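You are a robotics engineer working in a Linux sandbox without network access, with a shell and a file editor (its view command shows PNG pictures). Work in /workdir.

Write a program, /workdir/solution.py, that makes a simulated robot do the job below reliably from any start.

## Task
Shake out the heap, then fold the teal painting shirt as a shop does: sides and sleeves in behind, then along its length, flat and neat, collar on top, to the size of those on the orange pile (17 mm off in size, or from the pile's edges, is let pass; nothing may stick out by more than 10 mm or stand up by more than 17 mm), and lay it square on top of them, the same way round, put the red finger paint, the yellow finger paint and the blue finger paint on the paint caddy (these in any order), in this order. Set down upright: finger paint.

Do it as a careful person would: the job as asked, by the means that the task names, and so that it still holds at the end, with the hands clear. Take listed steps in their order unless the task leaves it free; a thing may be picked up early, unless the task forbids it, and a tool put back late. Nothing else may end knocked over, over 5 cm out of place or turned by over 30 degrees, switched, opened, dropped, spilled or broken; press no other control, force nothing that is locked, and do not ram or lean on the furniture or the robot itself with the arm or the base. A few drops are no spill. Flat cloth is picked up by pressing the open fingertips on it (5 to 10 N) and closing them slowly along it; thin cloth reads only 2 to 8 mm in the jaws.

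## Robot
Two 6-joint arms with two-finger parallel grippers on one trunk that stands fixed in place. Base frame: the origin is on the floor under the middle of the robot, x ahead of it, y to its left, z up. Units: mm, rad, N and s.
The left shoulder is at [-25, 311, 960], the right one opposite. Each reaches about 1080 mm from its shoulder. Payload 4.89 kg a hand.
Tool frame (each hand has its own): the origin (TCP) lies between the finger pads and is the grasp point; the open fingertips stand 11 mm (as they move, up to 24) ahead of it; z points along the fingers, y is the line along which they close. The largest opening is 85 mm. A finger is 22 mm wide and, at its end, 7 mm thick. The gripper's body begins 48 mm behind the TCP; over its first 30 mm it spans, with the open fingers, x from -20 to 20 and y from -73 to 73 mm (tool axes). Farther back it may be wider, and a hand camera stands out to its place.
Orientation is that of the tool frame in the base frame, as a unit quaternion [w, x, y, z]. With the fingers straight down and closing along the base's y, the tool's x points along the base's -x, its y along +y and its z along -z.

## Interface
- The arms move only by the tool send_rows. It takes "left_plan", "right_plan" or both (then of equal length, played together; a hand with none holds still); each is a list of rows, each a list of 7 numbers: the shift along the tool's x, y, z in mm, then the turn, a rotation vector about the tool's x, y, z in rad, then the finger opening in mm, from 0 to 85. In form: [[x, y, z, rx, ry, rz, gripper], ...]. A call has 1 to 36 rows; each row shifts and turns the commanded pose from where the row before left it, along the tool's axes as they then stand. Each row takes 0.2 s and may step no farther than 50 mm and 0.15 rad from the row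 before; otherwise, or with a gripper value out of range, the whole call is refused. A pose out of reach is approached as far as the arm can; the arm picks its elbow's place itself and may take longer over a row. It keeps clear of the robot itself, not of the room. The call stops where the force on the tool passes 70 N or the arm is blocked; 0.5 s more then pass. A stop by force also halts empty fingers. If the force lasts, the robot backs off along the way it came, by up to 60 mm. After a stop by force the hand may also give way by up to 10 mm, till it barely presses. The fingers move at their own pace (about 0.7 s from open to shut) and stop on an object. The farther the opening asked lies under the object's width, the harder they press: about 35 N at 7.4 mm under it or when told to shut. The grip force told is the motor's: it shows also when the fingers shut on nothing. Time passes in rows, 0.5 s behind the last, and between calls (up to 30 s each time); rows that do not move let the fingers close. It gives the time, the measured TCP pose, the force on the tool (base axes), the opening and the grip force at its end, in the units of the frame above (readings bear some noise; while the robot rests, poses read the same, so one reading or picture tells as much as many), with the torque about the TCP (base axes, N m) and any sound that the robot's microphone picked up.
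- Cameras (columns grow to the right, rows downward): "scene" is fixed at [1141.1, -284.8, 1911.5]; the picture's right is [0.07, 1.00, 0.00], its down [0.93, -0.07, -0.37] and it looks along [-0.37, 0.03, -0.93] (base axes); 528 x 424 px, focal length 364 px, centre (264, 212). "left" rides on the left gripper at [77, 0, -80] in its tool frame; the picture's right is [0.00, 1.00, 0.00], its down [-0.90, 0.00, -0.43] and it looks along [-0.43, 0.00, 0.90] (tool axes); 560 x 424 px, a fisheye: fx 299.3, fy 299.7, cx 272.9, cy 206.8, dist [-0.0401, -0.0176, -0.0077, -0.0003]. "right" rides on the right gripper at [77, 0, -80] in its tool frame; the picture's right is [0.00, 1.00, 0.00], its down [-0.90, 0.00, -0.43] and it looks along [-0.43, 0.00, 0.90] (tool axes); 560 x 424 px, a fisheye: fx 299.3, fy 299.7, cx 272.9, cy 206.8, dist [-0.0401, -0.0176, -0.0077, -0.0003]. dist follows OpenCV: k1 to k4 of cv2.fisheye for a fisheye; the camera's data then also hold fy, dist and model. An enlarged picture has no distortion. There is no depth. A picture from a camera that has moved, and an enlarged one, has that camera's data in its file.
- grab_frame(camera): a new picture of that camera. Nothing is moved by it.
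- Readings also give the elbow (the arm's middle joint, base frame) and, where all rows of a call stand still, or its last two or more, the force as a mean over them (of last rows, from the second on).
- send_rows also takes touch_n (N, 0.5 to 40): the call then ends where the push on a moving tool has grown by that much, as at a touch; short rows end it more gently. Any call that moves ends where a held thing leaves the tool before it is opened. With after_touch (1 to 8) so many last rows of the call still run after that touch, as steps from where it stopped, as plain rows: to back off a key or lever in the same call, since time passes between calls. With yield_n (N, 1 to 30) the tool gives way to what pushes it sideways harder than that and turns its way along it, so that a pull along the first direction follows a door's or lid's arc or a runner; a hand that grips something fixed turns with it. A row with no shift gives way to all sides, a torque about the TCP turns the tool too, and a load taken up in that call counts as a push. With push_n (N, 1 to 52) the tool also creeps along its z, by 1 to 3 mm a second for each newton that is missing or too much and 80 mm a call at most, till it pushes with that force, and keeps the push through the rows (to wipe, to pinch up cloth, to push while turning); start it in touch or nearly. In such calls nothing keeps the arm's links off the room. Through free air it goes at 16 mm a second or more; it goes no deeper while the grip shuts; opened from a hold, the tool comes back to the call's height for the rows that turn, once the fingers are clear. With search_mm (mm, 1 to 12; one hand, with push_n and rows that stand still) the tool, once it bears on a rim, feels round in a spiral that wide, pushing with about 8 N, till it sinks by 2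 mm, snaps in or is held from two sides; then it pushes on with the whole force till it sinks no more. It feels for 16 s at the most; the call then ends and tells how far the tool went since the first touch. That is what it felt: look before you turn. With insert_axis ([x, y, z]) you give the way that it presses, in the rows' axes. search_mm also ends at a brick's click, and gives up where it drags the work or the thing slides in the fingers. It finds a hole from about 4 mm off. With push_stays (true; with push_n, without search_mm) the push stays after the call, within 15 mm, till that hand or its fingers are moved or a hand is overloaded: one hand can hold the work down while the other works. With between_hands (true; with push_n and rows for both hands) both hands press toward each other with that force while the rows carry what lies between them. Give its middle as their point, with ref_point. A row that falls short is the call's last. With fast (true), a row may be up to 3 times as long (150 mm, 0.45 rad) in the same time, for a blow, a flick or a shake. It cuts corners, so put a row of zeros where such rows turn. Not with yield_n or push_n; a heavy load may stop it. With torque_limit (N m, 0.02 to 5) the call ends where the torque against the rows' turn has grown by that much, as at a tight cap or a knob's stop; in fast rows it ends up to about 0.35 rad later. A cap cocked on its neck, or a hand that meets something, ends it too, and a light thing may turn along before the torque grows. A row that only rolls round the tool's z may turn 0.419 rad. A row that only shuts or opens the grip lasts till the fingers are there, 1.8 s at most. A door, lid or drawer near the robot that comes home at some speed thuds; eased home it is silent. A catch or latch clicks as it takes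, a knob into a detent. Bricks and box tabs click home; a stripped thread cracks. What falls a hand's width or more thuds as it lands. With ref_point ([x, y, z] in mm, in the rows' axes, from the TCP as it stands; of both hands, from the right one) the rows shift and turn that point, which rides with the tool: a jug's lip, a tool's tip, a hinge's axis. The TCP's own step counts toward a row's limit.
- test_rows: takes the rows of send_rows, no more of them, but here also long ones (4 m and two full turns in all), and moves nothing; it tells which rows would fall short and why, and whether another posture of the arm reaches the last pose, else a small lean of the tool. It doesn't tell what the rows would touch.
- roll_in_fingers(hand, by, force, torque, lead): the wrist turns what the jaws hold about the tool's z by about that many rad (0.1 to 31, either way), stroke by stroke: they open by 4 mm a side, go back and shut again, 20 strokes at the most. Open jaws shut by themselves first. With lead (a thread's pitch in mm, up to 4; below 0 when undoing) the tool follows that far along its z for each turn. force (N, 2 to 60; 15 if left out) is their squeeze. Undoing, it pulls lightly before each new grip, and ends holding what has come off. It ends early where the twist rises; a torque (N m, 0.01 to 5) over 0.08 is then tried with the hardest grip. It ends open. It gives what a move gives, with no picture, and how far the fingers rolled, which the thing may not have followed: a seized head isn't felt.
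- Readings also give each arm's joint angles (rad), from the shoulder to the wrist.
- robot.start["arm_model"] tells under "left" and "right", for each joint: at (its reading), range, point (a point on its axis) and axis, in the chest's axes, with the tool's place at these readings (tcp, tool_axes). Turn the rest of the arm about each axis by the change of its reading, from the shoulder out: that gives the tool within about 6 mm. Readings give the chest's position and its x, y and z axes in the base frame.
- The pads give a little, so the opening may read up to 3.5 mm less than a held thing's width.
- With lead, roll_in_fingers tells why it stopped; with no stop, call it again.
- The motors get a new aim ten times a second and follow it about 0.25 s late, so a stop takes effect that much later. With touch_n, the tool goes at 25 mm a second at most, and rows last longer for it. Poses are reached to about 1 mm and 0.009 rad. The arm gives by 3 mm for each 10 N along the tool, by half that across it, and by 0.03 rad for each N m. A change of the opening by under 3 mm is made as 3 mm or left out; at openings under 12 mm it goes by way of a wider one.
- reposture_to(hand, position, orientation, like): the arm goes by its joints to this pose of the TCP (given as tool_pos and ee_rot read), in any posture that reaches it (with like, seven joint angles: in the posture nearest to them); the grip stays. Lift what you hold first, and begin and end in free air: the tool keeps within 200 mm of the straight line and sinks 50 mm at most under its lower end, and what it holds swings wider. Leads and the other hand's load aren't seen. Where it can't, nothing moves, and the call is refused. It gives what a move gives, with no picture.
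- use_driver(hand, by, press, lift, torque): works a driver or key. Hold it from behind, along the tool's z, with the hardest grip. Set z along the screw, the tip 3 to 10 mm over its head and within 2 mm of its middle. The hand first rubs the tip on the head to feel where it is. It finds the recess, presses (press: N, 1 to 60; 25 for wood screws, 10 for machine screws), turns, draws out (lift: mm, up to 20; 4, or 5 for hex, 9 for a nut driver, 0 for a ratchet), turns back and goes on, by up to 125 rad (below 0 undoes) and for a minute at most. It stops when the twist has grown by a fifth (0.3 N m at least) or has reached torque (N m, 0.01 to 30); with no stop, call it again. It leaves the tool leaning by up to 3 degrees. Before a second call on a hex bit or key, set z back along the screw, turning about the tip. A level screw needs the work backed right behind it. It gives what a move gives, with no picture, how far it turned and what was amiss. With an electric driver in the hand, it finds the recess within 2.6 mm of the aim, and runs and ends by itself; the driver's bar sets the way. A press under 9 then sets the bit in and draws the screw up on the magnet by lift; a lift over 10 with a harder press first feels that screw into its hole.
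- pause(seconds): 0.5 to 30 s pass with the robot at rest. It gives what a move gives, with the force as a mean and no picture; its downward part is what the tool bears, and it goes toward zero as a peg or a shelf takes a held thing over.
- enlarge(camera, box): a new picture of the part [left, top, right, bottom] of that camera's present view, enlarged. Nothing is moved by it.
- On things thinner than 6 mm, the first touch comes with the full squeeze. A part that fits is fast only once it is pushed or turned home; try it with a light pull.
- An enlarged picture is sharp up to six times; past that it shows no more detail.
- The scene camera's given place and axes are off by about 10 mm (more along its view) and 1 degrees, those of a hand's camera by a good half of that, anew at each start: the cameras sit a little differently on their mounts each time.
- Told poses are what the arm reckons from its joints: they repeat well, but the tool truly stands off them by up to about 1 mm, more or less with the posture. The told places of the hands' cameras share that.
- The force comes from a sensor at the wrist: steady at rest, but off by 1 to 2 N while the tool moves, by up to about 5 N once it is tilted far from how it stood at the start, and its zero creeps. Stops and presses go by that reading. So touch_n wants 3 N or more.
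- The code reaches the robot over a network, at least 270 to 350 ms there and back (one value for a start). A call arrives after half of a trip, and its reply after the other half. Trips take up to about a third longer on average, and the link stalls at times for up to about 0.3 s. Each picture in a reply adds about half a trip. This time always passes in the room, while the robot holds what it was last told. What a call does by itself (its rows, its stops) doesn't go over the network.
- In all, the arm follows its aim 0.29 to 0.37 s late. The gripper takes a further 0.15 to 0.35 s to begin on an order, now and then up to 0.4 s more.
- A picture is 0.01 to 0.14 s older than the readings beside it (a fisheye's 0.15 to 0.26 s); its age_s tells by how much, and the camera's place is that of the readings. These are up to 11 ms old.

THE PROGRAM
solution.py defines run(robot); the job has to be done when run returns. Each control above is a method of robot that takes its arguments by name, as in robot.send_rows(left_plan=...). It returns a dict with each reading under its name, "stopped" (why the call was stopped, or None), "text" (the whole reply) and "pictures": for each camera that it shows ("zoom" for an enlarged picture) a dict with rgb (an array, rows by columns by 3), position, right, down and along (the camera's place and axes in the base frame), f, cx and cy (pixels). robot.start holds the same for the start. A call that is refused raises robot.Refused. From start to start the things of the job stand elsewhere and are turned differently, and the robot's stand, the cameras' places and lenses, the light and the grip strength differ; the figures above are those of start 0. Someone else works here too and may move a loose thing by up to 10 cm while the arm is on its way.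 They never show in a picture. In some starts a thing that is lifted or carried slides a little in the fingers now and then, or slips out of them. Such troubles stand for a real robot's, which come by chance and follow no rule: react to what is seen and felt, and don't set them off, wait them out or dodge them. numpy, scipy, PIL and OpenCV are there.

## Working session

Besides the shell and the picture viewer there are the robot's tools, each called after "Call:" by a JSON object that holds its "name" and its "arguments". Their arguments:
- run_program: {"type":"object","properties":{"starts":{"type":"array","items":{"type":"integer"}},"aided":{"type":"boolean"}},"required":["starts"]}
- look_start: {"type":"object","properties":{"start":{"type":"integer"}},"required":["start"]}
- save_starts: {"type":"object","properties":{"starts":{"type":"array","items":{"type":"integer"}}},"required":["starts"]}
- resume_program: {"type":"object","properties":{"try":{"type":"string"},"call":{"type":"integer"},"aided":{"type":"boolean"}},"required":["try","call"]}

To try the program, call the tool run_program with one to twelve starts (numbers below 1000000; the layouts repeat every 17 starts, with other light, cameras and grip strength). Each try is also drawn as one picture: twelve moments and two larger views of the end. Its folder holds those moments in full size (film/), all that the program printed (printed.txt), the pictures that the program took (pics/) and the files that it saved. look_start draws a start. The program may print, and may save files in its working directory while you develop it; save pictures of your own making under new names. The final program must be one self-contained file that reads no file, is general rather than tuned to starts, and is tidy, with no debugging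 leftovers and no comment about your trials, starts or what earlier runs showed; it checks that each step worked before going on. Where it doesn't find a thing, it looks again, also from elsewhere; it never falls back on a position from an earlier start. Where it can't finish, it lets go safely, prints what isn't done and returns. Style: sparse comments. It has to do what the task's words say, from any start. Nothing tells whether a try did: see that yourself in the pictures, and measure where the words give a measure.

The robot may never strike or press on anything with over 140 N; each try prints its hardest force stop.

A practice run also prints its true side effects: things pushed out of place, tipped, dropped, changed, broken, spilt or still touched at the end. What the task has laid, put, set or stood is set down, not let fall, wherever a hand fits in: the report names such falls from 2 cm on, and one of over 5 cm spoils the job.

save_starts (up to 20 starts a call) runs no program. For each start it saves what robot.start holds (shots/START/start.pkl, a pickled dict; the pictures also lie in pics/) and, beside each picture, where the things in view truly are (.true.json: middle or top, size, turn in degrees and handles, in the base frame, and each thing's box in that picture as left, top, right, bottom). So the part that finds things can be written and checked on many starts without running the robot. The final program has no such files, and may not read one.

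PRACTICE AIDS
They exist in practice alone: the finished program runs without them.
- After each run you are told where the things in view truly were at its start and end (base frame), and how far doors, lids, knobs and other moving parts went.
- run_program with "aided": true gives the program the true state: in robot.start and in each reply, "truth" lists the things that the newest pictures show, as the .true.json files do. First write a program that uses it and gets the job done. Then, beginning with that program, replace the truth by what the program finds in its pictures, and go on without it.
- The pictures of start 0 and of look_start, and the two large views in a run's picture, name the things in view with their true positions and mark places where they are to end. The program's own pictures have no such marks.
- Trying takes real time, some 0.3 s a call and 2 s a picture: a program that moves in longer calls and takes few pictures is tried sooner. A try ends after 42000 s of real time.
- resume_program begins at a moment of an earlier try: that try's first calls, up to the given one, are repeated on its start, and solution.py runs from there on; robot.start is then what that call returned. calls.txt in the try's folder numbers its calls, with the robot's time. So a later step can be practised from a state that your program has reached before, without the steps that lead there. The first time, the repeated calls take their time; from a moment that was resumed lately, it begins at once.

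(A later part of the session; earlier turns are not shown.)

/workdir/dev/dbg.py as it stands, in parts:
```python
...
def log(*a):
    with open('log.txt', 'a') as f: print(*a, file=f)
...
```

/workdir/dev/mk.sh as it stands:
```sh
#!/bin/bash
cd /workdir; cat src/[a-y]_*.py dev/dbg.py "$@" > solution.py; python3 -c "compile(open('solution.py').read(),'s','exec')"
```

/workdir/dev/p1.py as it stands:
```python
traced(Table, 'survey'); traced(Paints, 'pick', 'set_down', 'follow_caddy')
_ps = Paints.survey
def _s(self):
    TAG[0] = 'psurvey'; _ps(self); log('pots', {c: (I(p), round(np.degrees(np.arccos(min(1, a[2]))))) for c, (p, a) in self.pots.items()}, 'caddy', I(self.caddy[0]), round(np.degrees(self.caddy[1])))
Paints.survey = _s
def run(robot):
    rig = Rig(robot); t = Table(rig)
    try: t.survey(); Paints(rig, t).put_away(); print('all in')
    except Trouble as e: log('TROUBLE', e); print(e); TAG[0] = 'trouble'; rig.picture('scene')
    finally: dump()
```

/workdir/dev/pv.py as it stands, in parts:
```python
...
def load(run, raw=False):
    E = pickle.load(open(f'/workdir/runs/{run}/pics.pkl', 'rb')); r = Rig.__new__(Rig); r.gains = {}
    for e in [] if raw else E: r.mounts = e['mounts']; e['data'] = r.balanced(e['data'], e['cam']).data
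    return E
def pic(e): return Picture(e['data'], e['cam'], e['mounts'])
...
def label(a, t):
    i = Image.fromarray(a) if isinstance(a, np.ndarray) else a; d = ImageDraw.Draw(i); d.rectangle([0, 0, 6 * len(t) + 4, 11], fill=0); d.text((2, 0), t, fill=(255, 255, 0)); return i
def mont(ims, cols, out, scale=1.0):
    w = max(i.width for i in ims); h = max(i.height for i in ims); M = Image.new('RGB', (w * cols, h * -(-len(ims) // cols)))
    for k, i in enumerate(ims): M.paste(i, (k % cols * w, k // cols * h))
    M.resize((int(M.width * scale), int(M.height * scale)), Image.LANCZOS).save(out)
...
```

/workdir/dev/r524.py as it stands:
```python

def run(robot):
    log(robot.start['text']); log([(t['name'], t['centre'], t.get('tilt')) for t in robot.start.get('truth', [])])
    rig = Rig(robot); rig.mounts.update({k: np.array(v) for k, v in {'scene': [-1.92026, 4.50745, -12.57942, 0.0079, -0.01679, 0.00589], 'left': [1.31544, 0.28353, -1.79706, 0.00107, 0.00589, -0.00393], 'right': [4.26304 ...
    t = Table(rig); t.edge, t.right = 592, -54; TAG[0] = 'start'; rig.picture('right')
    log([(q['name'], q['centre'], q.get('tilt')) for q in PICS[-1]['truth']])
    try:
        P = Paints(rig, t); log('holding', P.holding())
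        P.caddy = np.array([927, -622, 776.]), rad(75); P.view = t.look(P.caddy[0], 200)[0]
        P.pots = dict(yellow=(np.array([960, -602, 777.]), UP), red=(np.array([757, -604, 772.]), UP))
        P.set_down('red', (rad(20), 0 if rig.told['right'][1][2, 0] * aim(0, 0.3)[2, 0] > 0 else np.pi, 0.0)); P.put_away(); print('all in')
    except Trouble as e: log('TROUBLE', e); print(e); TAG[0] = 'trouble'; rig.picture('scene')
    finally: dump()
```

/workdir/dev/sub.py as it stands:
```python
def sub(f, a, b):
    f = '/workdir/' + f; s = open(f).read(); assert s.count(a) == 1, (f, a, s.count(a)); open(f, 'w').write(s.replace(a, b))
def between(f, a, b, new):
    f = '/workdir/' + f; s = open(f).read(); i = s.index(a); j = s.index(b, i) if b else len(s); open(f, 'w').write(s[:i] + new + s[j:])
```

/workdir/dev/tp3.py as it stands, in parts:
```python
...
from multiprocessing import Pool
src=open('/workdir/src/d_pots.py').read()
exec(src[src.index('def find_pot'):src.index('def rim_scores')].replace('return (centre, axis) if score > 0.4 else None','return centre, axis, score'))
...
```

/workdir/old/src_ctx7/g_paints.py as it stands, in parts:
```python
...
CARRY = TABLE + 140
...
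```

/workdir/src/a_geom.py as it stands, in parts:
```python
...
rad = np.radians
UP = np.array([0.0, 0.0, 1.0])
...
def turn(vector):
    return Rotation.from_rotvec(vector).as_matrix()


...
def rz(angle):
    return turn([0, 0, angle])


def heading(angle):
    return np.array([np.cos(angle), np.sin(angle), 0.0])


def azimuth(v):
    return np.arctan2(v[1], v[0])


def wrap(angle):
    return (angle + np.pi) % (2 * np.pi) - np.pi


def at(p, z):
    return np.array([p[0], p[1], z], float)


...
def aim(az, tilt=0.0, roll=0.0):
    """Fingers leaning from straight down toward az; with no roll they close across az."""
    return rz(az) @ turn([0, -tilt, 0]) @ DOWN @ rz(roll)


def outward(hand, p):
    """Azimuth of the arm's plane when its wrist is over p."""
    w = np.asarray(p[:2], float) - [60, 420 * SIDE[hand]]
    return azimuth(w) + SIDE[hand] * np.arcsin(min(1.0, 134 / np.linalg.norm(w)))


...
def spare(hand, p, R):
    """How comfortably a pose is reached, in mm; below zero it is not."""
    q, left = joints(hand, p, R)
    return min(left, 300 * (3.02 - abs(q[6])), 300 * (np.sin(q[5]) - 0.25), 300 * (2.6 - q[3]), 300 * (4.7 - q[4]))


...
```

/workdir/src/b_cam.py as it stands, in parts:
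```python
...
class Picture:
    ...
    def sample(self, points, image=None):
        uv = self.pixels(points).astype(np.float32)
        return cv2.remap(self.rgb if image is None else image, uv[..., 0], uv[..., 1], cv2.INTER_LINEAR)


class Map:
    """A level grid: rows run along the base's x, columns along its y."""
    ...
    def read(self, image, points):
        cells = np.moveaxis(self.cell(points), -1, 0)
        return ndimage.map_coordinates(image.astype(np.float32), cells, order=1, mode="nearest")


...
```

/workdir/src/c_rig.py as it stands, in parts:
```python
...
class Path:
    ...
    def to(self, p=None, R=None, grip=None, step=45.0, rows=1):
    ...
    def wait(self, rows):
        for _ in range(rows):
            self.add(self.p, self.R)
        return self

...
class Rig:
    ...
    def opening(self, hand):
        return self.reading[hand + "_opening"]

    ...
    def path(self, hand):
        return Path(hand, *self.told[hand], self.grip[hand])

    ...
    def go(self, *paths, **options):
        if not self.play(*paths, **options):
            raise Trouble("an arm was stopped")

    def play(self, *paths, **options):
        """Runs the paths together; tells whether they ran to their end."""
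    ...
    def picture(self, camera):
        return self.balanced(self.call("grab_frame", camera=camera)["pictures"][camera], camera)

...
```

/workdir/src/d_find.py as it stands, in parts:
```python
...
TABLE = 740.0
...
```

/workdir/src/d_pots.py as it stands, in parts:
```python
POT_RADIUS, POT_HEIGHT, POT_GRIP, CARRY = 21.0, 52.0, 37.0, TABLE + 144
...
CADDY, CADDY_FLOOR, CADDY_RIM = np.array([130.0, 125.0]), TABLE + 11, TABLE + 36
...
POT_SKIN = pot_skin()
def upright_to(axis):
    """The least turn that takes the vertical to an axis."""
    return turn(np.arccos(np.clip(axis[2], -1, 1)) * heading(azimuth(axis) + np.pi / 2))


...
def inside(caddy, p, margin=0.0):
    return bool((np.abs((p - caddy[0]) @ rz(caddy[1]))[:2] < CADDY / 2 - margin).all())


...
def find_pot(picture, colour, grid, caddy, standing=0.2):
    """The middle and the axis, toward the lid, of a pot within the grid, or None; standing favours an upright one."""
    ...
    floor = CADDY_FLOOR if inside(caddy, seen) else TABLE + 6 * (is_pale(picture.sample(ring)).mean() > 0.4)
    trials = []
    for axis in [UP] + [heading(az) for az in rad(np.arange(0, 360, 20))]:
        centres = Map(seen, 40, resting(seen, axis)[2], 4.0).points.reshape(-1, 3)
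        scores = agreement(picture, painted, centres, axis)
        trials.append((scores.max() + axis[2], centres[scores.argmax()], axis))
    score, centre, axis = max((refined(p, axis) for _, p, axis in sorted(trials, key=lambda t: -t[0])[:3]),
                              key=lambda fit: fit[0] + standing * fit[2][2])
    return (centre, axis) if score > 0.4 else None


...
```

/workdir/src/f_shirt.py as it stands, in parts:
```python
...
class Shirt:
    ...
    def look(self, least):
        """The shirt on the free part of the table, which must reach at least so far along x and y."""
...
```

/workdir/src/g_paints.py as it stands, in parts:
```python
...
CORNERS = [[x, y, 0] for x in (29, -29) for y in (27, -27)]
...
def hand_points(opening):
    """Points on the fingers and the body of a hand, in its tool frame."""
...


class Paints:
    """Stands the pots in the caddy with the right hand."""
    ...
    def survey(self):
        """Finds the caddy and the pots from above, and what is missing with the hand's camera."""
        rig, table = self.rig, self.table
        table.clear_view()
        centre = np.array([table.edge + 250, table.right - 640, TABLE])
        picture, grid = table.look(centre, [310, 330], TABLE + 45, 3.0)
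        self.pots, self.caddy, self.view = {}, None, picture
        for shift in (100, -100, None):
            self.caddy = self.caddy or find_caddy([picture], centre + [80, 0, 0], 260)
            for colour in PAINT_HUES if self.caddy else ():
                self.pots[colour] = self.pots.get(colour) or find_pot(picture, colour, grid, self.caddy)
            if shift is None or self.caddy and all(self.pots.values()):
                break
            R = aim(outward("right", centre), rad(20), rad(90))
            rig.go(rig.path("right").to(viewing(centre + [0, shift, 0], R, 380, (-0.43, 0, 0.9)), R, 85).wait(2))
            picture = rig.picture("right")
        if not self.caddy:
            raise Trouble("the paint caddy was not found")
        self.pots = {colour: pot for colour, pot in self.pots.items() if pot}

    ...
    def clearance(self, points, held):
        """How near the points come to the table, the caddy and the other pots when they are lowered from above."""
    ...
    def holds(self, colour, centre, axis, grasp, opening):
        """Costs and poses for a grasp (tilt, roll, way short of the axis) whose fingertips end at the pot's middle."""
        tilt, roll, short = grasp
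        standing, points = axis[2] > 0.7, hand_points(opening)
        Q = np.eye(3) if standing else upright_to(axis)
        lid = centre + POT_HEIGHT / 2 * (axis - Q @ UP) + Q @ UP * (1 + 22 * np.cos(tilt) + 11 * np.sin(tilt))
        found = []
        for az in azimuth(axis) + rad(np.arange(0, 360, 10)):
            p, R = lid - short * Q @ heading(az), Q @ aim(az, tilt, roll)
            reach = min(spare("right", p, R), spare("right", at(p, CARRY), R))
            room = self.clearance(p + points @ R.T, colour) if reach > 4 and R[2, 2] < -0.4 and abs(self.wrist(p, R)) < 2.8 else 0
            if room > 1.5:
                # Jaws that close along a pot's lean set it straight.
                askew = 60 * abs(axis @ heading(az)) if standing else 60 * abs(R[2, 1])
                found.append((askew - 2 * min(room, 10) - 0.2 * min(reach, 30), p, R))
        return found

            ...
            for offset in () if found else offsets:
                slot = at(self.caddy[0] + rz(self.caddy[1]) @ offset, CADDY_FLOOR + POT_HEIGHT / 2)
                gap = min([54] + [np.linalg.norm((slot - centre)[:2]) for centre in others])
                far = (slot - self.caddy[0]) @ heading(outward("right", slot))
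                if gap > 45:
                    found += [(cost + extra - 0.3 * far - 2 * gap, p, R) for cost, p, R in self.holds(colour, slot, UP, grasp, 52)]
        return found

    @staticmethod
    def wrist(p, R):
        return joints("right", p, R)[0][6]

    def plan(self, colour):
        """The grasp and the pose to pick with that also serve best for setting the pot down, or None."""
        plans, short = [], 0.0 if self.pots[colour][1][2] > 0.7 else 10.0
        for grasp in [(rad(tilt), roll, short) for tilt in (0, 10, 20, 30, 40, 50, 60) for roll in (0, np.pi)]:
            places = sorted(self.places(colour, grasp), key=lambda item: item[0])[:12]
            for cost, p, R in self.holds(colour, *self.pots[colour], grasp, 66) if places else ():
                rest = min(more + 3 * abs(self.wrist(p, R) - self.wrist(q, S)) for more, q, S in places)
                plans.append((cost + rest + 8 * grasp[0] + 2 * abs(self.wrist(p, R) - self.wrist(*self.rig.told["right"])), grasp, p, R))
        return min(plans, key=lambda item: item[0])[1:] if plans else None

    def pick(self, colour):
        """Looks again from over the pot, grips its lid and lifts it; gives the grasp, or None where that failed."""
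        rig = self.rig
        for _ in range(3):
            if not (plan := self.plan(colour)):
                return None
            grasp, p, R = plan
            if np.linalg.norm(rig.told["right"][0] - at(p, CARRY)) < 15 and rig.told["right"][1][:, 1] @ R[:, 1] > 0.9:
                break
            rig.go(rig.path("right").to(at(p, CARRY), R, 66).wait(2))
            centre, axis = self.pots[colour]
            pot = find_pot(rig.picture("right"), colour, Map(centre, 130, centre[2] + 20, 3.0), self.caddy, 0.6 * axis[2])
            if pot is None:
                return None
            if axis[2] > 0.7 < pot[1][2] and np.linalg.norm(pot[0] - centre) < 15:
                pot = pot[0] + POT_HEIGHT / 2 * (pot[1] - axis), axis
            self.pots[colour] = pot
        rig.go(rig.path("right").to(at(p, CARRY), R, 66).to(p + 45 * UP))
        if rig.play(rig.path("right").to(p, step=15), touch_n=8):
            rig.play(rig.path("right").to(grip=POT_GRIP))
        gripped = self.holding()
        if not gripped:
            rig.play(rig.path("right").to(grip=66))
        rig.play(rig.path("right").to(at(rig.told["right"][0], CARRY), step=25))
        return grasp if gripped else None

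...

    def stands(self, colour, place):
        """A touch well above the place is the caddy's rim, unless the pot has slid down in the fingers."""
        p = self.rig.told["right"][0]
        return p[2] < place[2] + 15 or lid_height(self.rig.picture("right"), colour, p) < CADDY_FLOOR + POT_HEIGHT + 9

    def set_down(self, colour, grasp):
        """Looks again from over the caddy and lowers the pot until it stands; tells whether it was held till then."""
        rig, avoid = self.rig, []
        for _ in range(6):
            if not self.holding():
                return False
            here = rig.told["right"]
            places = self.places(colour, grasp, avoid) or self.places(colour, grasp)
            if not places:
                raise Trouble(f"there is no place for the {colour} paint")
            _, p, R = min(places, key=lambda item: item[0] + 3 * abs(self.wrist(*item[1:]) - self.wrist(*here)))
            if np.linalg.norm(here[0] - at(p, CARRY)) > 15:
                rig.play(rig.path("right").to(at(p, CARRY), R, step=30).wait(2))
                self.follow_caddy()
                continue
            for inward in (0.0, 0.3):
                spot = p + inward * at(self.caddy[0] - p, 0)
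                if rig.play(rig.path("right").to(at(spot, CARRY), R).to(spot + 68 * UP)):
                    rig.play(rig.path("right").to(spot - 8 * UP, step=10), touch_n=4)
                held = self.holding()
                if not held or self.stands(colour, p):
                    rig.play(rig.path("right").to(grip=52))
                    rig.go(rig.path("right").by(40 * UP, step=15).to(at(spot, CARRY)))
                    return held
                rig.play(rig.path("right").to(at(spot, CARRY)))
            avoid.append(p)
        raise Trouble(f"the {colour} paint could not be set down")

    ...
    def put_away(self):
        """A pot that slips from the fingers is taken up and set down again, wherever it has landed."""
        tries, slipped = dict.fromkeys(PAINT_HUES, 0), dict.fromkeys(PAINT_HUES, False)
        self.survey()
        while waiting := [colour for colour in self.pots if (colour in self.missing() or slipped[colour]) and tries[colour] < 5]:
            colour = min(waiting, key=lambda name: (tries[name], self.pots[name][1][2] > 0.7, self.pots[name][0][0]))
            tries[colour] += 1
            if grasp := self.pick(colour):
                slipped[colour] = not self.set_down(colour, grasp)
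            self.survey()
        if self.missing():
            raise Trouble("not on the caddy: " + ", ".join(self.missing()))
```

```bash
cd /workdir && sed -n '/^holding/,$p' runs/046_start524/log.txt | cut -c1-170 | grep -v "follow_caddy"; python3 - <<'P'
import sys; sys.argv=['x']
exec(open('/workdir/dev/pv.py').read())
E=load('046_start524')
mont([label(cv2.resize(e['data']['rgb'],(420,318)),f"{e['n']} {e['tag']}") for e in E if e['cam']=='right'][:6],3,'/workdir/pics/a.png',1.0)
P
```

```text
holding True
== set_down
4 send r4 t=281.9 |r[946,-657,871]F[0,0,1]o40.0g0
5 send r4 t=285.9 |r[946,-657,795]F[1,0,1]o40.0g0
6 send r2 t=287.5 |r[946,-657,795]F[0,0,1]o52.1g0
7 send r2 t=289.4 |r[946,-657,884]F[0,0,1]o52.1g0
  -> set_down False
8 send r3 t=292.6 |l[492,76,960]F[0,0,0]o20.1g0|r[523,-535,962]F[1,0,0]o52.1g0
pots {'red': ([918, -611, 772], 90), 'yellow': ([960, -603, 779], 6), 'blue': ([788, -699, 767], 90)} caddy [928, -623, 776] 75
== pick
10 send r5 t=298.5 |r[773,-716,885]F[-1,-2,-1]o66.0g0
12 send r7 t=305.8 |r[772,-715,886]F[-1,-2,-2]o66.0g0
14 send r2 t=308.6 |r[772,-716,824]F[-1,-2,-1]o66.0g0
15 send r3 t=311.4 |r[772,-716,779]F[-1,-2,-1]o66.0g0
16 send r3 t=313.6 |r[772,-716,779]F[-1,-2,-1]o41.2g21
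17 send r3 t=315.5 |r[772,-716,886]F[-1,-2,-3]o41.2g21
  -> pick 0.5 0 10.0
== set_down
18 send r6 t=319.7 |r[943,-649,886]F[0,0,0]o41.2g21
21 send r4 t=323.2 |r[944,-649,872]F[0,1,0]o41.2g21
22 send r7 t=327.4 stopped in row 8 (right hand): the force on the tool changed by as muc|r[944,-650,802]F[0,1,2]o41.2g20
23 send r3 t=329.0 |r[944,-650,802]F[0,0,1]o52.1g0
24 send r2 t=330.8 |r[945,-648,884]F[1,0,1]o52.1g0
  -> set_down True
25 send r6 t=336.1 |l[492,76,960]F[0,0,1]o20.1g0|r[522,-534,959]F[0,0,0]o52.1g0
pots {'red': ([914, -614, 772], 90), 'yellow': ([960, -604, 779], 5), 'blue': ([949, -664, 778], 4)} caddy [928, -623, 776] 74
== pick
27 send r3 t=340.2 |l[492,76,960]F[0,0,1]o20.1g0|r[522,-534,959]F[1,0,0]o52.1g0
pots {'red': ([914, -614, 772], 90), 'yellow': ([960, -604, 779], 5), 'blue': ([949, -664, 778], 4)} caddy [928, -623, 776] 74
== pick
29 send r3 t=344.4 |l[492,76,960]F[0,0,0]o20.1g0|r[522,-534,959]F[1,0,0]o52.1g0
pots {'red': ([914, -614, 772], 90), 'yellow': ([960, -604, 779], 5), 'blue': ([949, -664, 779], 5)} caddy [928, -623, 776] 74
== pick
31 send r3 t=348.6 |l[492,76,960]F[0,0,1]o20.1g0|r[522,-534,959]F[0,0,0]o52.1g0
pots {'red': ([914, -614, 772], 90), 'yellow': ([960, -604, 779], 5), 'blue': ([949, -664, 778], 4)} caddy [928, -623, 776] 74
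== pick
33 send r4 t=352.9 |l[492,76,960]F[0,0,0]o20.1g0|r[522,-534,959]F[0,0,0]o52.1g0
pots {'red': ([914, -614, 772], 90), 'yellow': ([960, -604, 779], 5), 'blue': ([949, -664, 778], 3)} caddy [928, -623, 776] 74
== pick
35 send r4 t=357.1 |l[492,76,960]F[0,0,1]o20.1g0|r[522,-534,959]F[0,0,0]o52.1g0
pots {'red': ([914, -614, 772], 90), 'yellow': ([960, -604, 779], 5), 'blue': ([949, -664, 778], 3)} caddy [928, -623, 776] 74
TROUBLE not on the caddy: red
```

View /workdir/pics/a.png

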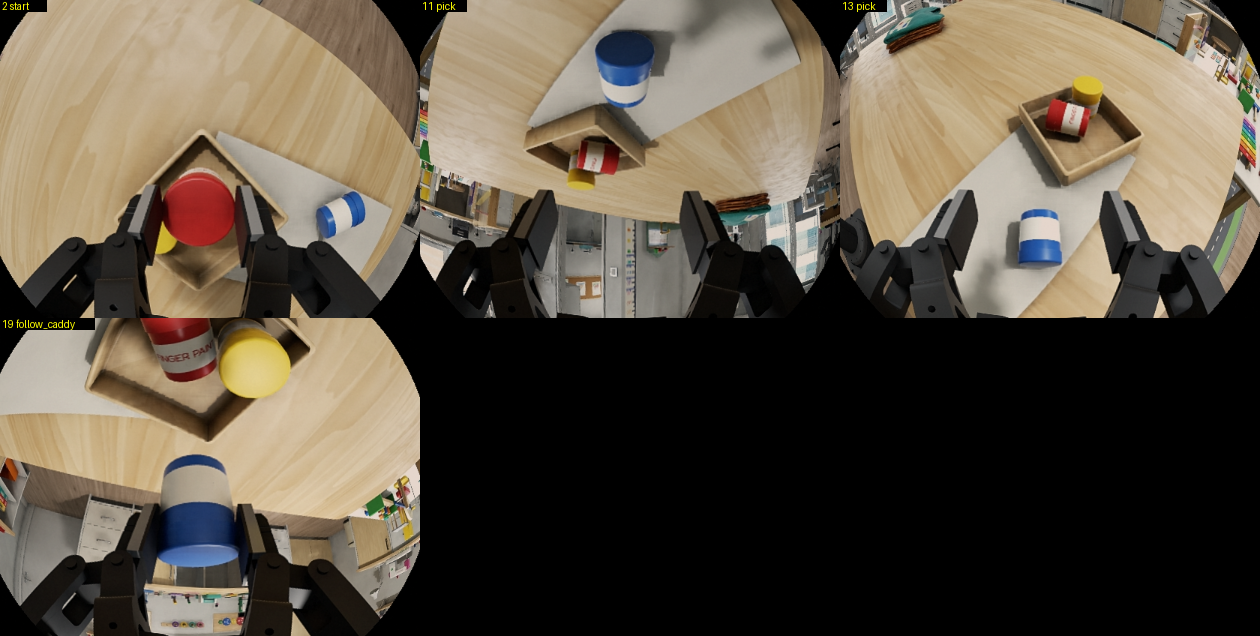

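```bash
cd /workdir && sed -i "s/    rig = Rig(robot); rig.mounts/    rig = Rig(robot); rig.grip['right'] = POT_GRIP; rig.mounts/" dev/r524.py && dev/mk.sh dev/p1.py dev/r524.py
```

```text
(no output)
```

Call:
{"name": "resume_program", "arguments": {"try": "043_start524", "call": 100, "aided": true}}

```text
start 524: the program ran to its end; ended at 336 s after 27 calls; force stops 0; side effects: none; picture: runs/047_start524/film.png
truly, at the start (base frame, mm): teal painting shirt middle [787.0, 341.0, 772.0], its own corners (two of the hem, then the upper outer ends) [[703.0, 322.0, 742.0], [779.0, 344.0, 741.0], [839.0, 243.0, 741.0], [728.0, 412.0, 741.0]], the middle of its top edge [878.0, 316.0, 742.0], 21% lying open; finger paint middle [757.0, -604.0, 772.0], turned 29.0 degrees; paint caddy middle [925.0, -622.0, 761.0], turned -106.0 degrees; finger paint middle [756.0, -699.0, 772.0], turned -81.0 degrees; finger paint middle [683.0, -666.0, 772.0], turned -81.0 degrees; paint board middle [794.0, -650.0, 743.0], turned -81.0 degrees
truly, at the end (base frame, mm): teal painting shirt middle [880.0, 72.0, 799.0], its own corners (two of the hem, then the upper outer ends) [[935.0, 107.0, 804.0], [954.0, 36.0, 798.0], [931.0, 113.0, 812.0], [928.0, 14.0, 805.0]], the middle of its top edge [974.0, 37.0, 783.0], 26% lying open; finger paint middle [945.0, -656.0, 777.0], turned 38.0 degrees; paint caddy middle [927.0, -622.0, 761.0], turned -105.0 degrees; finger paint middle [960.0, -602.0, 777.0], turned -63.0 degrees; finger paint middle [896.0, -645.0, 777.0], turned 0.0 degrees; paint board middle [794.0, -650.0, 743.0], turned -81.0 degrees; folded painting shirt middle [885.0, 71.0, 771.0], turned -105.0 degrees
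all in
```

```bash
cd /workdir && cat > dev/tf.py <<'E'
"""How often a fallen pot has a plan."""
import json, glob, numpy as np, types
from multiprocessing import Pool
exec(''.join(open(f).read() for f in sorted(glob.glob('/workdir/src/[a-g]_*.py'))))
def one(a):
    s, k = a; rng = np.random.default_rng(s * 100 + k)
    T = json.load(open(f'/workdir/shots/{s}/pics/000_scene.true.json'))['things']
    C = [t for t in T if 'caddy' in t['name']]; Q = [np.array(t['centre']) for t in T if t['name'] == 'finger paint']
    if not C or len(Q) < 3: return None
    caddy = at(np.array(C[0]['centre']), CADDY_RIM), rad(C[0]['yaw']); Q.sort(key=lambda q: q[0])
    P = Paints(types.SimpleNamespace(told={'right': (np.array([520, -500, 960.]), aim(rad(100)))}), types.SimpleNamespace(edge=591 + 50 * (s in (1, 4, 7, 13, 16)), right=caddy[0][1] + 570))
    P.caddy = caddy; slots = sorted((at(caddy[0] + rz(caddy[1]) @ o, 777) for o in CORNERS), key=lambda p: -p @ heading(outward('right', p)))
    n = rng.integers(3); others = slots[:n] + Q[n + 1:]; P.pots = dict(zip(('yellow', 'blue'), [(o, UP) for o in others]))
    for _ in range(2000):
        axis = heading(rng.uniform(0, 6.28)); c = at(caddy[0] + rng.uniform(-40, 40, 3), 772) if k % 2 else at(Q[n] + rng.uniform(0, .6) * (caddy[0] - Q[n]) + rng.uniform(-40, 40, 3), 767)
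        pts = c + POT_SKIN[0] @ upright_to(axis).T
        if P.clearance(at(pts, 760), 'red') > 0 and inside(caddy, c) == bool(k % 2) and c[0] > 620: break
    else: return None
    P.pots['red'] = c, axis
    return k % 2, P.plan('red') is not None, hasattr(P, 'free_plan') and P.free_plan('red') is not None, round(np.degrees(wrap(azimuth(axis) - outward('right', c))))
with Pool(2) as pool: R = [r for r in pool.map(one, [(s, k) for s in range(17) for k in range(6)]) if r]
for w in (0, 1): print('in caddy' if w else 'outside', sum(r[0] == w for r in R), 'plan', np.mean([r[1] for r in R if r[0] == w]).round(2), 'either', np.mean([r[1] or r[2] for r in R if r[0] == w]).round(2), [r[3] for r in R if r[0] == w and not r[1]])
E
time python3 dev/tf.py; sed -n 1,132p src/a_geom.py | grep -A7 "^def aim\|^def fingertips\|^def spare\|^def outward"
```

```text
def aim(az, tilt=0.0, roll=0.0):
    """Fingers leaning from straight down toward az; with no roll they close across az."""
    return rz(az) @ turn([0, -tilt, 0]) @ DOWN @ rz(roll)


def outward(hand, p):
    """Azimuth of the arm's plane when its wrist is over p."""
    w = np.asarray(p[:2], float) - [60, 420 * SIDE[hand]]
    return azimuth(w) + SIDE[hand] * np.arcsin(min(1.0, 134 / np.linalg.norm(w)))


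def joints(hand, p, R):
    """Joint angles for a tool pose, and the reach in mm that is then left."""
--
def spare(hand, p, R):
    """How comfortably a pose is reached, in mm; below zero it is not."""
    q, left = joints(hand, p, R)
    return min(left, 300 * (3.02 - abs(q[6])), 300 * (np.sin(q[5]) - 0.25), 300 * (2.6 - q[3]), 300 * (4.7 - q[4]))


def bones(hand, p, R):
    """Points along the upper arm, and along the rest of the arm."""
--
def fingertips(opening):
    """How far the fingertips stand ahead of the TCP."""
    return np.sqrt(57 ** 2 - (opening / 2 - 6.3) ** 2) - 33


def touching(P, R, z, opening=20):
    """The TCP that puts the lowest edge of the fingers on P, at height z."""
    return at(P, z) - R @ [-10.7 * np.clip(8 * R[2, 0], -1, 1), 0, fingertips(opening)]multiprocessing.pool.RemoteTraceback: 
"""
Traceback (most recent call last):
  File "/workdir/dev/tf.py", line 17, in one
    if P.clearance(at(pts, 760), 'red') > 0 and inside(caddy, c) == bool(k % 2) and c[0] > 620: break
                   ~~^^^^^^^^^^
  File "<string>", line 57, in at
ValueError: setting an array element with a sequence. The requested array has an inhomogeneous shape after 1 dimensions. The detected shape was (3,) + inhomogeneous part.
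"""

The above exception was the direct cause of the following exception:

Traceback (most recent call last):
  File "/workdir/dev/tf.py", line 21, in <module>
    with Pool(2) as pool: R = [r for r in pool.map(one, [(s, k) for s in range(17) for k in range(6)]) if r]
                                          ~~~~~~~~^^^^^^^^^^^^^^^^^^^^^^^^^^^^^^^^^^^^^^^^^^^^^^^^^^^^
ValueError: setting an array element with a sequence. The requested array has an inhomogeneous shape after 1 dimensions. The detected shape was (3,) + inhomogeneous part.

real	0m0.547s
user	0m0.623s
sys	0m0.114s
```

```bash
cd /workdir && sed -i 's/at(pts, 760)/pts * [1, 1, 0] + [0, 0, 760]/' dev/tf.py && time python3 dev/tf.py
```

```text
outside 51 plan 0.65 either 0.65 [23, -1, -14, 43, 103, 83, -174, 99, 49, 67, -25, 45, -14, 7, -15, 109, 17, -72]
in caddy 51 plan 0.27 either 0.27 [-51, -127, 138, 93, 11, -30, 6, 64, 166, -8, -65, -90, 34, 173, -28, 29, 41, -137, -147, 4, -55, -102, 117, -5, -14, 30, -134, 73, 49, 122, -34, -105, 74, -46, 54, 81, 11]
real	0m18.057s
user	0m35.101s
sys	0m0.060s
```

```bash
cd /workdir && python3 - <<'P'
exec(open('/workdir/dev/sub.py').read())
f='src/g_paints.py'
between(f, '    def pick(self, colour):', '    def stands', '''    def turning_plan(self, colour):
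        """For a lying pot: poses that take it by its sides or ends and lay it on the free table, lid near; or None."""
        (centre, axis), plans = self.pots[colour], []
        spot = np.array([self.table.edge + 110, self.table.right - 280, TABLE + POT_RADIUS])
        for quarter, tilt, roll, shift in product(range(4), rad([0, -15, 15, -30, 30, -45, 45]), rad([0, -20, 20]), (0, -10, 10)):
            R, width = turn(roll * axis) @ aim(azimuth(axis) + quarter * np.pi / 2, tilt), (2 * POT_RADIUS, POT_HEIGHT)[quarter % 2]
            p = centre + R @ [shift, 0, -15]
            room = self.clearance(p + hand_points(width + 11) @ R.T, colour) if min(spare("right", q, R) for q in (p, at(p, CARRY))) > 4 else 0
            for off in rad([0, -50, 50]) if room > 0.5 else ():
                spin = rz(outward("right", spot) + np.pi + off - azimuth(axis))
                q, S = spot + spin @ (p - centre), spin @ R
                if min(spare("right", q, S), spare("right", at(q, CARRY), S)) > 10:
                    plans.append((np.abs([tilt, roll, off, shift / 20]).sum() - min(room, 6) / 3, width, p, R, q, S))
        return min(plans, key=lambda item: item[0])[1:] if plans else None

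    def lift(self, p, R, opening, width=2 * POT_RADIUS):
        """Comes down on a pot, grips it and rises; tells whether the fingers closed on it."""
        rig = self.rig
        rig.go(rig.path("right").to(at(p, CARRY), R, opening).to(p + 45 * UP))
        if rig.play(rig.path("right").to(p, step=15), touch_n=8):
            rig.play(rig.path("right").to(grip=POT_GRIP))
        gripped = self.holding() and abs(rig.opening("right") - width) < 5
        if not gripped:
            rig.play(rig.path("right").to(grip=opening))
        rig.play(rig.path("right").to(at(rig.told["right"][0], CARRY), step=25))
        return gripped

    def lower(self, p, R):
        rig = self.rig
        if rig.play(rig.path("right").to(at(p, CARRY), R, step=30).to(p + 68 * UP)):
            rig.play(rig.path("right").to(p - 8 * UP, step=10), touch_n=4)

    def leave(self, width=2 * POT_RADIUS):
        rig = self.rig
        rig.play(rig.path("right").to(grip=width + 10))
        rig.go(rig.path("right").to(at(rig.told["right"][0], CARRY), step=18))

    def turn_round(self, colour):
        if self.pots[colour][1][2] < 0.7 and (plan := self.turning_plan(colour)):
            width, p, R, q, S = plan
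            if self.lift(p, R, width + 11, width) and self.holding():
                self.lower(q, S)
                self.leave(width)

    def pick(self, colour):
        """Looks again from over the pot, grips its lid and lifts it; gives the grasp, or None where that failed."""
        rig = self.rig
        for _ in range(3):
            if not (plan := self.plan(colour)):
                return self.turn_round(colour)
            grasp, p, R = plan
            if np.linalg.norm(rig.told["right"][0] - at(p, CARRY)) < 15 and rig.told["right"][1][:, 1] @ R[:, 1] > 0.9:
                break
            rig.go(rig.path("right").to(at(p, CARRY), R, 66).wait(2))
            centre, axis = self.pots[colour]
            pot = find_pot(rig.picture("right"), colour, Map(centre, 130, centre[2] + 20, 3.0), self.caddy, 0.6 * axis[2])
            if pot is None:
                return None
            if axis[2] > 0.7 < pot[1][2] and np.linalg.norm(pot[0] - centre) < 15:
                pot = pot[0] + POT_HEIGHT / 2 * (pot[1] - axis), axis
            self.pots[colour] = pot
        return grasp if self.lift(p, R, 66) else None

    def holding(self):
        return self.rig.opening("right") > POT_GRIP and self.rig.reading["right_grip_force"] > 5

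''')
between(f, '                if rig.play(rig.path("right").to(at(spot, CARRY), R)', '                rig.play(rig.path("right").to(at(spot, CARRY)))\n            avoid', '''                self.lower(spot, R)
                held = self.holding()
                if not held or self.stands(colour, p):
                    self.leave()
                    return held
''')
sub('dev/tf.py', "hasattr(P, 'free_plan') and P.free_plan('red')", "P.turning_plan('red')")
P
head -14 src/a_geom.py; grep -B3 -A8 "== pick" runs/036_start327/log.txt | tail -42 | cut -c1-130 | grep -v "^--" | tail -24
```

```text
"""Shakes out the teal shirt, folds it onto the orange pile and stands the finger paints in the caddy."""

from contextlib import suppress

import cv2
import numpy as np
from scipy import ndimage
from scipy.optimize import least_squares, minimize
from scipy.signal import find_peaks
from scipy.spatial import cKDTree
from scipy.spatial.transform import Rotation
from scipy.stats import theilslopes

rad = np.radians
111 send r3 t=293.9 |r[739,-501,880]F[0,0,0]o41.6
  -> pick 0.2 3.1 0.0
== set_down
112 send r4 t=297.0 |r[977,-512,879]F[0,0,-1]o41.6
119 send r6 t=315.4 |l[488,208,961]F[0,0,0]o84.8|r[519,-402,962]F[0,-1,0]o52.5
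121 send r7 t=325.5 |r[784,-348,987]F[0,0,0]o85.3
pots {'red': ([968, -506, 778], 1), 'yellow': ([743, -584, 772], 0), 'blue': ([943, -556, 778], 3)} caddy [943, -531, 776] 71
== pick
123 send r6 t=333.2 |l[488,208,961]F[0,0,0]o84.8|r[519,-402,962]F[0,0,0]o85.3
125 send r8 t=343.6 |r[784,-348,987]F[0,0,0]o85.3
pots {'red': ([968, -507, 778], 3), 'yellow': ([743, -584, 772], 1), 'blue': ([947, -558, 777], 0)} caddy [943, -531, 776] 71
== pick
127 send r6 t=351.2 |l[488,208,961]F[0,0,0]o84.8|r[519,-401,962]F[0,0,0]o85.3
129 send r8 t=361.3 |r[784,-349,987]F[0,0,0]o85.3
pots {'red': ([968, -506, 778], 2), 'yellow': ([743, -584, 772], 1), 'blue': ([946, -556, 777], 0)} caddy [943, -531, 776] 71
== pick
131 send r6 t=368.9 |l[488,208,961]F[0,0,0]o84.8|r[519,-401,962]F[0,0,0]o85.3
133 send r8 t=379.2 |r[784,-348,987]F[0,0,0]o85.3
pots {'red': ([968, -506, 778], 2), 'yellow': ([743, -584, 772], 1), 'blue': ([947, -556, 777], 0)} caddy [943, -531, 776] 71
== pick
135 send r6 t=386.8 |l[488,208,961]F[0,1,0]o84.8|r[519,-402,962]F[0,0,-1]o85.3
137 send r8 t=397.1 |r[784,-348,987]F[0,0,0]o85.3
pots {'red': ([968, -507, 778], 3), 'yellow': ([743, -584, 772], 0), 'blue': ([944, -556, 778], 2)} caddy [943, -531, 776] 71
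TROUBLE not on the caddy: yellow
```

```bash
cd /workdir && sed -i 's/^from contextlib import suppress$/from contextlib import suppress\nfrom itertools import product/' src/a_geom.py && sed -i "s/if r\[0\] == w and not r\[1\]\])/if r[0] == w and not (r[1] or r[2])])/" dev/tf.py && time python3 dev/tf.py; python3 - <<'P'
import json, glob, numpy as np, types
exec(''.join(open(f).read() for f in sorted(glob.glob('/workdir/src/[a-g]_*.py'))))
import re
for f in sorted(glob.glob('/workdir/runs/034_*/log.txt')+glob.glob('/workdir/runs/036_start33[36]/log.txt')):
    L=open(f).read(); e,r=map(float,re.search(r'edge (\S+) right (\S+)',L).groups()); c=re.search(r'caddy (\[.*?\]) (\d+)',L)
    P = Paints(types.SimpleNamespace(told={'right': (np.array([520, -500, 960.]), aim(rad(100)))}), types.SimpleNamespace(edge=e, right=r)); P.caddy=np.array(eval(c[1]),float),rad(int(c[2]))
    spot=np.array([e+110,r-280,761.]); out=[]
    for off in (0,-60,60):
        P.pots={'red':(spot,heading(outward('right',spot)+np.pi+rad(off)))}; out.append(P.plan('red') is not None)
    print(round(e),r,out,end=' | ')
P
```

```text
outside 51 plan 0.65 either 1.0 []
in caddy 51 plan 0.27 either 0.9 [-127, 93, 6, 117, 11]
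593 -134.0 [True, True, True] | 640 93.0 [True, True, True] | 591 71.0 [True, True, True] | 643 -204.0 [True, True, True] | 592 81.0 [True, True, True] | 591 -255.0 [True, True, True] | 592 -216.0 [True, True, True] | 642 97.0 [True, True, True] | 591 -147.0 [True, True, True] | 592 -140.0 [True, True, True] | 641 137.0 [True, True, True] | 641 91.0 [True, True, True] | 642 5.0 [True, True, True] | 642 135.0 [True, True, True] | 
real	0m22.264s
user	0m43.178s
sys	0m0.068s
```

```bash
cd /workdir && sed "s/ rig.grip\['right'\] = POT_GRIP;//" dev/r524.py > dev/r524b.py && echo "traced(Paints, 'turn_round')" >> dev/r524b.py && dev/mk.sh dev/p1.py dev/r524b.py
```

```text
(no output)
```

Call:
{"name": "resume_program", "arguments": {"try": "043_start524", "call": 100, "aided": true}}

```text
start 524: the program ran to its end; ended at 404 s after 44 calls; force stops 0; side effects: paint tub red tipped; picture: runs/048_start524/film.png
truly, at the start (base frame, mm): teal painting shirt middle [787.0, 341.0, 772.0], its own corners (two of the hem, then the upper outer ends) [[703.0, 322.0, 742.0], [779.0, 344.0, 741.0], [839.0, 243.0, 741.0], [728.0, 412.0, 741.0]], the middle of its top edge [878.0, 316.0, 742.0], 21% lying open; finger paint middle [757.0, -604.0, 772.0], turned 29.0 degrees; paint caddy middle [925.0, -622.0, 761.0], turned -106.0 degrees; finger paint middle [756.0, -699.0, 772.0], turned -81.0 degrees; finger paint middle [683.0, -666.0, 772.0], turned -81.0 degrees; paint board middle [794.0, -650.0, 743.0], turned -81.0 degrees
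truly, at the end (base frame, mm): teal painting shirt middle [880.0, 72.0, 799.0], its own corners (two of the hem, then the upper outer ends) [[935.0, 107.0, 804.0], [954.0, 36.0, 798.0], [931.0, 113.0, 812.0], [928.0, 14.0, 805.0]], the middle of its top edge [974.0, 37.0, 783.0], 26% lying open; finger paint middle [699.0, -332.0, 760.0], turned 89.0 degrees; paint caddy middle [928.0, -622.0, 762.0], turned -105.0 degrees; finger paint middle [968.0, -599.0, 774.0], turned -65.0 degrees; finger paint middle [948.0, -659.0, 777.0], turned -8.0 degrees; paint board middle [794.0, -650.0, 743.0], turned -81.0 degrees; folded painting shirt middle [885.0, 71.0, 771.0], turned -105.0 degrees
not on the caddy: red
```

```bash
cd /workdir && sed -n '/^25 send/,$p' runs/048_start524/log.txt | cut -c1-170 | grep -v "follow_caddy"; python3 - <<'P'
import sys; sys.argv=['x']
exec(open('/workdir/dev/pv.py').read())
E=load('048_start524')
for e in E:
    if e['zoom'] and e['n']>24: print(e['n'],[(t['centre'],t['tilt']) for t in e['truth'] if t['name'] in('finger paint','paint caddy')])
mont([label(cv2.resize(e['data']['rgb'],(420,380)),f"{e['n']} {e['tag']}") for e in E if e['zoom'] and e['n']>24][:3],3,'/workdir/pics/a.png',1.0)
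P
```

```text
25 send r5 t=338.3 |r[909,-610,834]F[0,-1,0]o52.4g0
26 send r3 t=341.1 |r[909,-610,788]F[0,-1,-1]o52.4g0
27 send r3 t=343.2 |r[909,-610,788]F[0,-2,0]o41.5g21
28 send r3 t=345.0 |r[909,-610,884]F[-1,-1,-2]o41.5g21
29 send r13 t=353.2 |r[712,-360,884]F[0,-2,0]o41.5g21
30 send r3 t=355.0 |r[696,-339,845]F[1,-1,-1]o41.5g21
31 send r6 t=359.0 stopped in row 8 (right hand): the force on the tool changed by as muc|r[696,-338,777]F[1,-1,1]o41.5g21
32 send r2 t=360.5 |r[696,-338,777]F[0,-1,1]o52.4g0
33 send r2 t=362.7 |r[695,-339,884]F[0,-1,0]o52.4g0
34 send r8 t=370.9 |l[492,76,960]F[0,0,0]o20.1g0|r[522,-534,961]F[0,0,0]o52.4g0
36 send r9 t=380.6 |r[805,-476,985]F[-1,0,0]o85.2g0
pots {'red': ([160994, -298373, 772], 90), 'yellow': ([972, -600, 778], 2), 'blue': ([952, -661, 777], 0)} caddy [932, -624, 776] 76
== pick
== turn_round
38 send r7 t=388.7 |l[492,76,960]F[0,0,1]o20.1g0|r[522,-534,961]F[0,0,0]o85.2g0
40 send r9 t=398.4 |r[805,-476,986]F[0,0,0]o85.2g0
42 send r3 t=401.9 |r[805,-675,987]F[-1,0,0]o85.2g0
pots {'yellow': ([972, -600, 778], 2), 'blue': ([952, -661, 777], 1)} caddy [932, -624, 776] 76
TROUBLE not on the caddy: red
35 [([699.0, -332.0, 760.0], 87), ([928.0, -622.0, 762.0], 5), ([968.0, -599.0, 774.0], 5), ([948.0, -659.0, 777.0], 5)]
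39 [([699.0, -332.0, 760.0], 87), ([928.0, -622.0, 762.0], 5), ([968.0, -599.0, 774.0], 5), ([948.0, -659.0, 777.0], 5)]
```

View /workdir/pics/a.png

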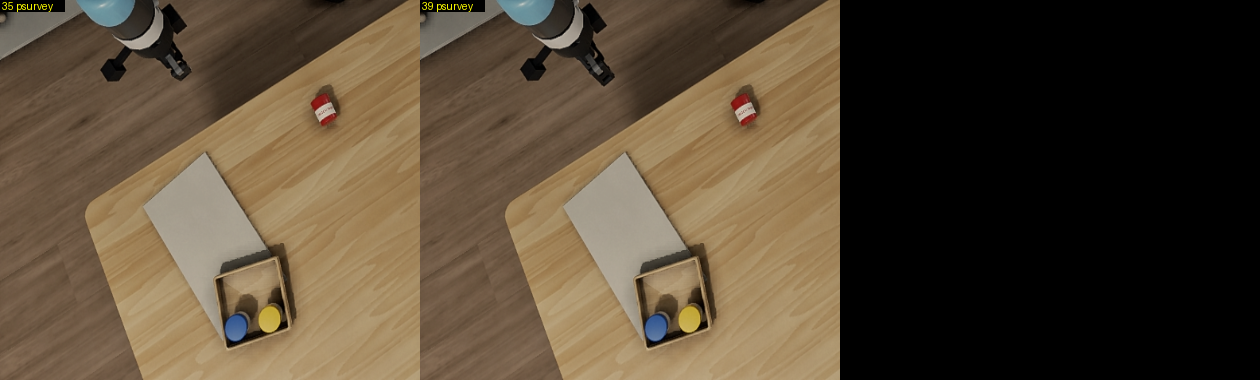

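```bash
cd /workdir && python3 - <<'P'
exec(open('/workdir/dev/sub.py').read())
sub('src/g_paints.py', "table.look(centre, [310, 330], TABLE + 45, 3.0)", "table.look(centre + [0, 40, 0], [310, 370], TABLE + 45, 3.0)")
sub('src/g_paints.py', "self.table.right - 280, TABLE + POT_RADIUS", "self.table.right - 330, TABLE + POT_RADIUS")
sub('src/d_pots.py', "if score > 0.4 else None", "if score > 0.4 and np.linalg.norm(centre - seen) < 90 else None")
sub('src/g_paints.py', "tries[colour] < 5]", "tries[colour] < 6]")
P
python3 - <<'P'
import json,glob,re,numpy as np
for f in sorted(glob.glob('/workdir/runs/034_*/log.txt')+glob.glob('/workdir/runs/036_*/log.txt')):
    s=int(f.split('start')[1][:3])%17; L=open(f).read(); e,r=map(float,re.search(r'edge (\S+) right (\S+)',L).groups())
    m=re.search(r"pots (\{.*\}) caddy (\[.*?\])",L); ys=[v[0][1] for v in eval(m[1]).values()]+[eval(m[2])[1]]; print(s,round(r-max(ys)),round(r-min(ys)),end=' | ')
P
dev/mk.sh dev/p1.py dev/r524b.py
```

```text
0 535 628 | 1 535 630 | 2 570 657 | 3 510 609 | 4 581 666 | 5 536 613 | 6 601 683 | 7 516 622 | 9 511 605 | 12 515 631 | 13 554 634 | 16 525 606 | 0 529 622 | 1 545 640 | 2 571 656 | 4 580 665 | 5 534 609 | 7 515 622 | 10 539 618 | 13 555 639 | 15 568 657 | 16 527 610 | 13 553 633 | 16 529 612 | 
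```

Call:
{"name": "resume_program", "arguments": {"try": "043_start524", "call": 100, "aided": true}}

```text
start 524: the program ran to its end; ended at 367 s after 39 calls; force stops 0; side effects: paint tub red tipped; paint tub red was dropped, not set down; finger paint was let fall 5 cm into its place; picture: runs/049_start524/film.png
truly, at the start (base frame, mm): teal painting shirt middle [787.0, 341.0, 772.0], its own corners (two of the hem, then the upper outer ends) [[703.0, 322.0, 742.0], [779.0, 344.0, 741.0], [839.0, 243.0, 741.0], [728.0, 412.0, 741.0]], the middle of its top edge [878.0, 316.0, 742.0], 21% lying open; finger paint middle [757.0, -604.0, 772.0], turned 29.0 degrees; paint caddy middle [925.0, -622.0, 761.0], turned -106.0 degrees; finger paint middle [756.0, -699.0, 772.0], turned -81.0 degrees; finger paint middle [683.0, -666.0, 772.0], turned -81.0 degrees; paint board middle [794.0, -650.0, 743.0], turned -81.0 degrees
truly, at the end (base frame, mm): teal painting shirt middle [880.0, 72.0, 799.0], its own corners (two of the hem, then the upper outer ends) [[935.0, 107.0, 804.0], [954.0, 36.0, 798.0], [931.0, 113.0, 812.0], [928.0, 14.0, 805.0]], the middle of its top edge [974.0, 37.0, 783.0], 26% lying open; finger paint middle [917.0, -609.0, 771.0], turned 31.0 degrees; paint caddy middle [927.0, -622.0, 761.0], turned -105.0 degrees; finger paint middle [960.0, -602.0, 777.0], turned -63.0 degrees; finger paint middle [949.0, -660.0, 777.0], turned -6.0 degrees; paint board middle [794.0, -650.0, 743.0], turned -81.0 degrees; folded painting shirt middle [885.0, 71.0, 771.0], turned -105.0 degrees
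not on the caddy: red
```

```bash
cd /workdir && grep pots runs/049_start524/log.txt | tail -2; python3 - <<'P'
exec(open('/workdir/dev/sub.py').read())
between('src/g_paints.py', "        for quarter, tilt, roll, shift in product", "        return min(plans, key=lambda item: item[0])[1:] if plans else None\n\n    def lift", '''        for quarter, tilt, roll, shift in product(range(4), rad(np.arange(-45, 46, 15)), rad(np.arange(-30, 31, 15)), (0, -12, 12)):
            R = turn(roll * axis) @ aim(azimuth(axis) + quarter * np.pi / 2, tilt)
            p, width = centre + R @ [shift, 0, -15], POT_HEIGHT if quarter % 2 else 2 * POT_RADIUS
            room = self.clearance(p + hand_points(width + 11) @ R.T, colour)
            # A finger may ease a neighbouring pot a little aside.
            if room < -4 or self.reach(p, R) < 4:
                continue
            for off in rad([0, -50, 50]):
                spin = rz(outward("right", spot) + np.pi + off - azimuth(axis))
                q, S = spot + spin @ (p - centre), spin @ R
                if self.reach(q, S) > 10:
                    plans.append((np.abs([tilt, roll, off, shift / 20]).sum() - min(room, 5), width, p, R, q, S))
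''')
sub('src/g_paints.py', 'reach = min(spare("right", p, R), spare("right", at(p, CARRY), R))', 'reach = self.reach(p, R)')
sub('src/g_paints.py', '''    @staticmethod
    def wrist''', '''    @staticmethod
    def reach(p, R):
        return min(spare("right", p, R), spare("right", at(p, CARRY), R))

    @staticmethod
    def wrist''')
P
python3 dev/tf.py; dev/mk.sh dev/p1.py dev/r524b.py
```

```text
pots {'red': ([919, -612, 772], 90), 'yellow': ([959, -603, 780], 8), 'blue': ([951, -662, 777], 1)} caddy [928, -623, 776] 75
pots {'red': ([919, -612, 772], 90), 'yellow': ([962, -604, 777], 1), 'blue': ([951, -662, 777], 0)} caddy [928, -623, 776] 75
outside 51 plan 0.65 either 1.0 []
in caddy 51 plan 0.27 either 1.0 []
```

Call:
{"name": "resume_program", "arguments": {"try": "043_start524", "call": 100, "aided": true}}

```text
start 524: the program ran to its end; ended at 467 s after 61 calls; force stops 0; side effects: paint tub red tipped; paint tub red was dropped, not set down; finger paint was let fall 5 cm into its place; picture: runs/050_start524/film.png
truly, at the start (base frame, mm): teal painting shirt middle [787.0, 341.0, 772.0], its own corners (two of the hem, then the upper outer ends) [[703.0, 322.0, 742.0], [779.0, 344.0, 741.0], [839.0, 243.0, 741.0], [728.0, 412.0, 741.0]], the middle of its top edge [878.0, 316.0, 742.0], 21% lying open; finger paint middle [757.0, -604.0, 772.0], turned 29.0 degrees; paint caddy middle [925.0, -622.0, 761.0], turned -106.0 degrees; finger paint middle [756.0, -699.0, 772.0], turned -81.0 degrees; finger paint middle [683.0, -666.0, 772.0], turned -81.0 degrees; paint board middle [794.0, -650.0, 743.0], turned -81.0 degrees
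truly, at the end (base frame, mm): teal painting shirt middle [880.0, 72.0, 799.0], its own corners (two of the hem, then the upper outer ends) [[935.0, 107.0, 804.0], [954.0, 36.0, 798.0], [931.0, 113.0, 812.0], [928.0, 14.0, 805.0]], the middle of its top edge [974.0, 37.0, 783.0], 26% lying open; finger paint middle [917.0, -612.0, 771.0], turned 34.0 degrees; paint caddy middle [927.0, -622.0, 761.0], turned -105.0 degrees; finger paint middle [959.0, -602.0, 777.0], turned -64.0 degrees; finger paint middle [950.0, -666.0, 777.0], turned -11.0 degrees; paint board middle [794.0, -650.0, 743.0], turned -81.0 degrees; folded painting shirt middle [885.0, 71.0, 771.0], turned -105.0 degrees
not on the caddy: red
```

```bash
cd /workdir && sed -n '/turn_round/,$p' runs/050_start524/log.txt | cut -c1-170 | grep -v "follow_caddy\|^==" | head -16; python3 - <<'P'
import sys; sys.argv=['x']
exec(open('/workdir/dev/pv.py').read())
E=load('050_start524'); e=[e for e in E if e['zoom']][-1]
g=Map([927,-622],90,785,0.4); Image.fromarray(pic(e).sample(g.points)[::-1,::-1].copy()).save('pics/a.png')
P
```

```text
25 send r4 t=339.3 |r[919,-614,832]F[0,0,0]o63.2g0
26 send r2 t=341.2 stopped in row 2 (right hand): the force on the tool changed by as muc|r[919,-614,820]F[0,0,0]o63.5g0
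27 send r2 t=342.4 |r[919,-614,820]F[0,0,1]o63.2g0
28 send r2 t=344.0 |r[919,-614,884]F[0,0,0]o63.2g0
29 send r3 t=347.1 |l[492,76,960]F[0,0,0]o20.1g0|r[522,-535,962]F[0,0,0]o63.2g0
pots {'red': ([920, -614, 772], 90), 'yellow': ([959, -604, 779], 6), 'blue': ([951, -667, 778], 2)} caddy [929, -623, 776] 74
31 send r10 t=358.2 |r[910,-619,827]F[-1,-1,-1]o63.2g0
32 send r3 t=360.2 stopped in row 2 (right hand): the force on the tool changed by as muc|r[910,-620,816]F[-1,-1,0]o63.2g0
33 send r2 t=361.3 |r[909,-619,816]F[-1,-1,1]o63.2g1
34 send r2 t=362.9 |r[910,-619,883]F[-1,-1,-2]o63.2g0
35 send r8 t=370.3 |l[492,76,960]F[0,0,0]o20.1g0|r[522,-535,962]F[1,0,1]o63.2g0
pots {'red': ([920, -614, 772], 90), 'yellow': ([959, -604, 780], 8), 'blue': ([951, -668, 778], 2)} caddy [929, -623, 776] 74
37 send r10 t=381.5 |r[909,-620,827]F[-1,-1,-1]o63.2g0
38 send r2 t=383.4 stopped in row 2 (right hand): the force on the tool changed by as muc|r[910,-620,816]F[-1,-1,0]o63.2g0
39 send r2 t=384.6 |r[910,-620,816]F[-1,-1,0]o63.2g0
40 send r2 t=386.1 |r[910,-620,883]F[-1,-2,-1]o63.2g0
```

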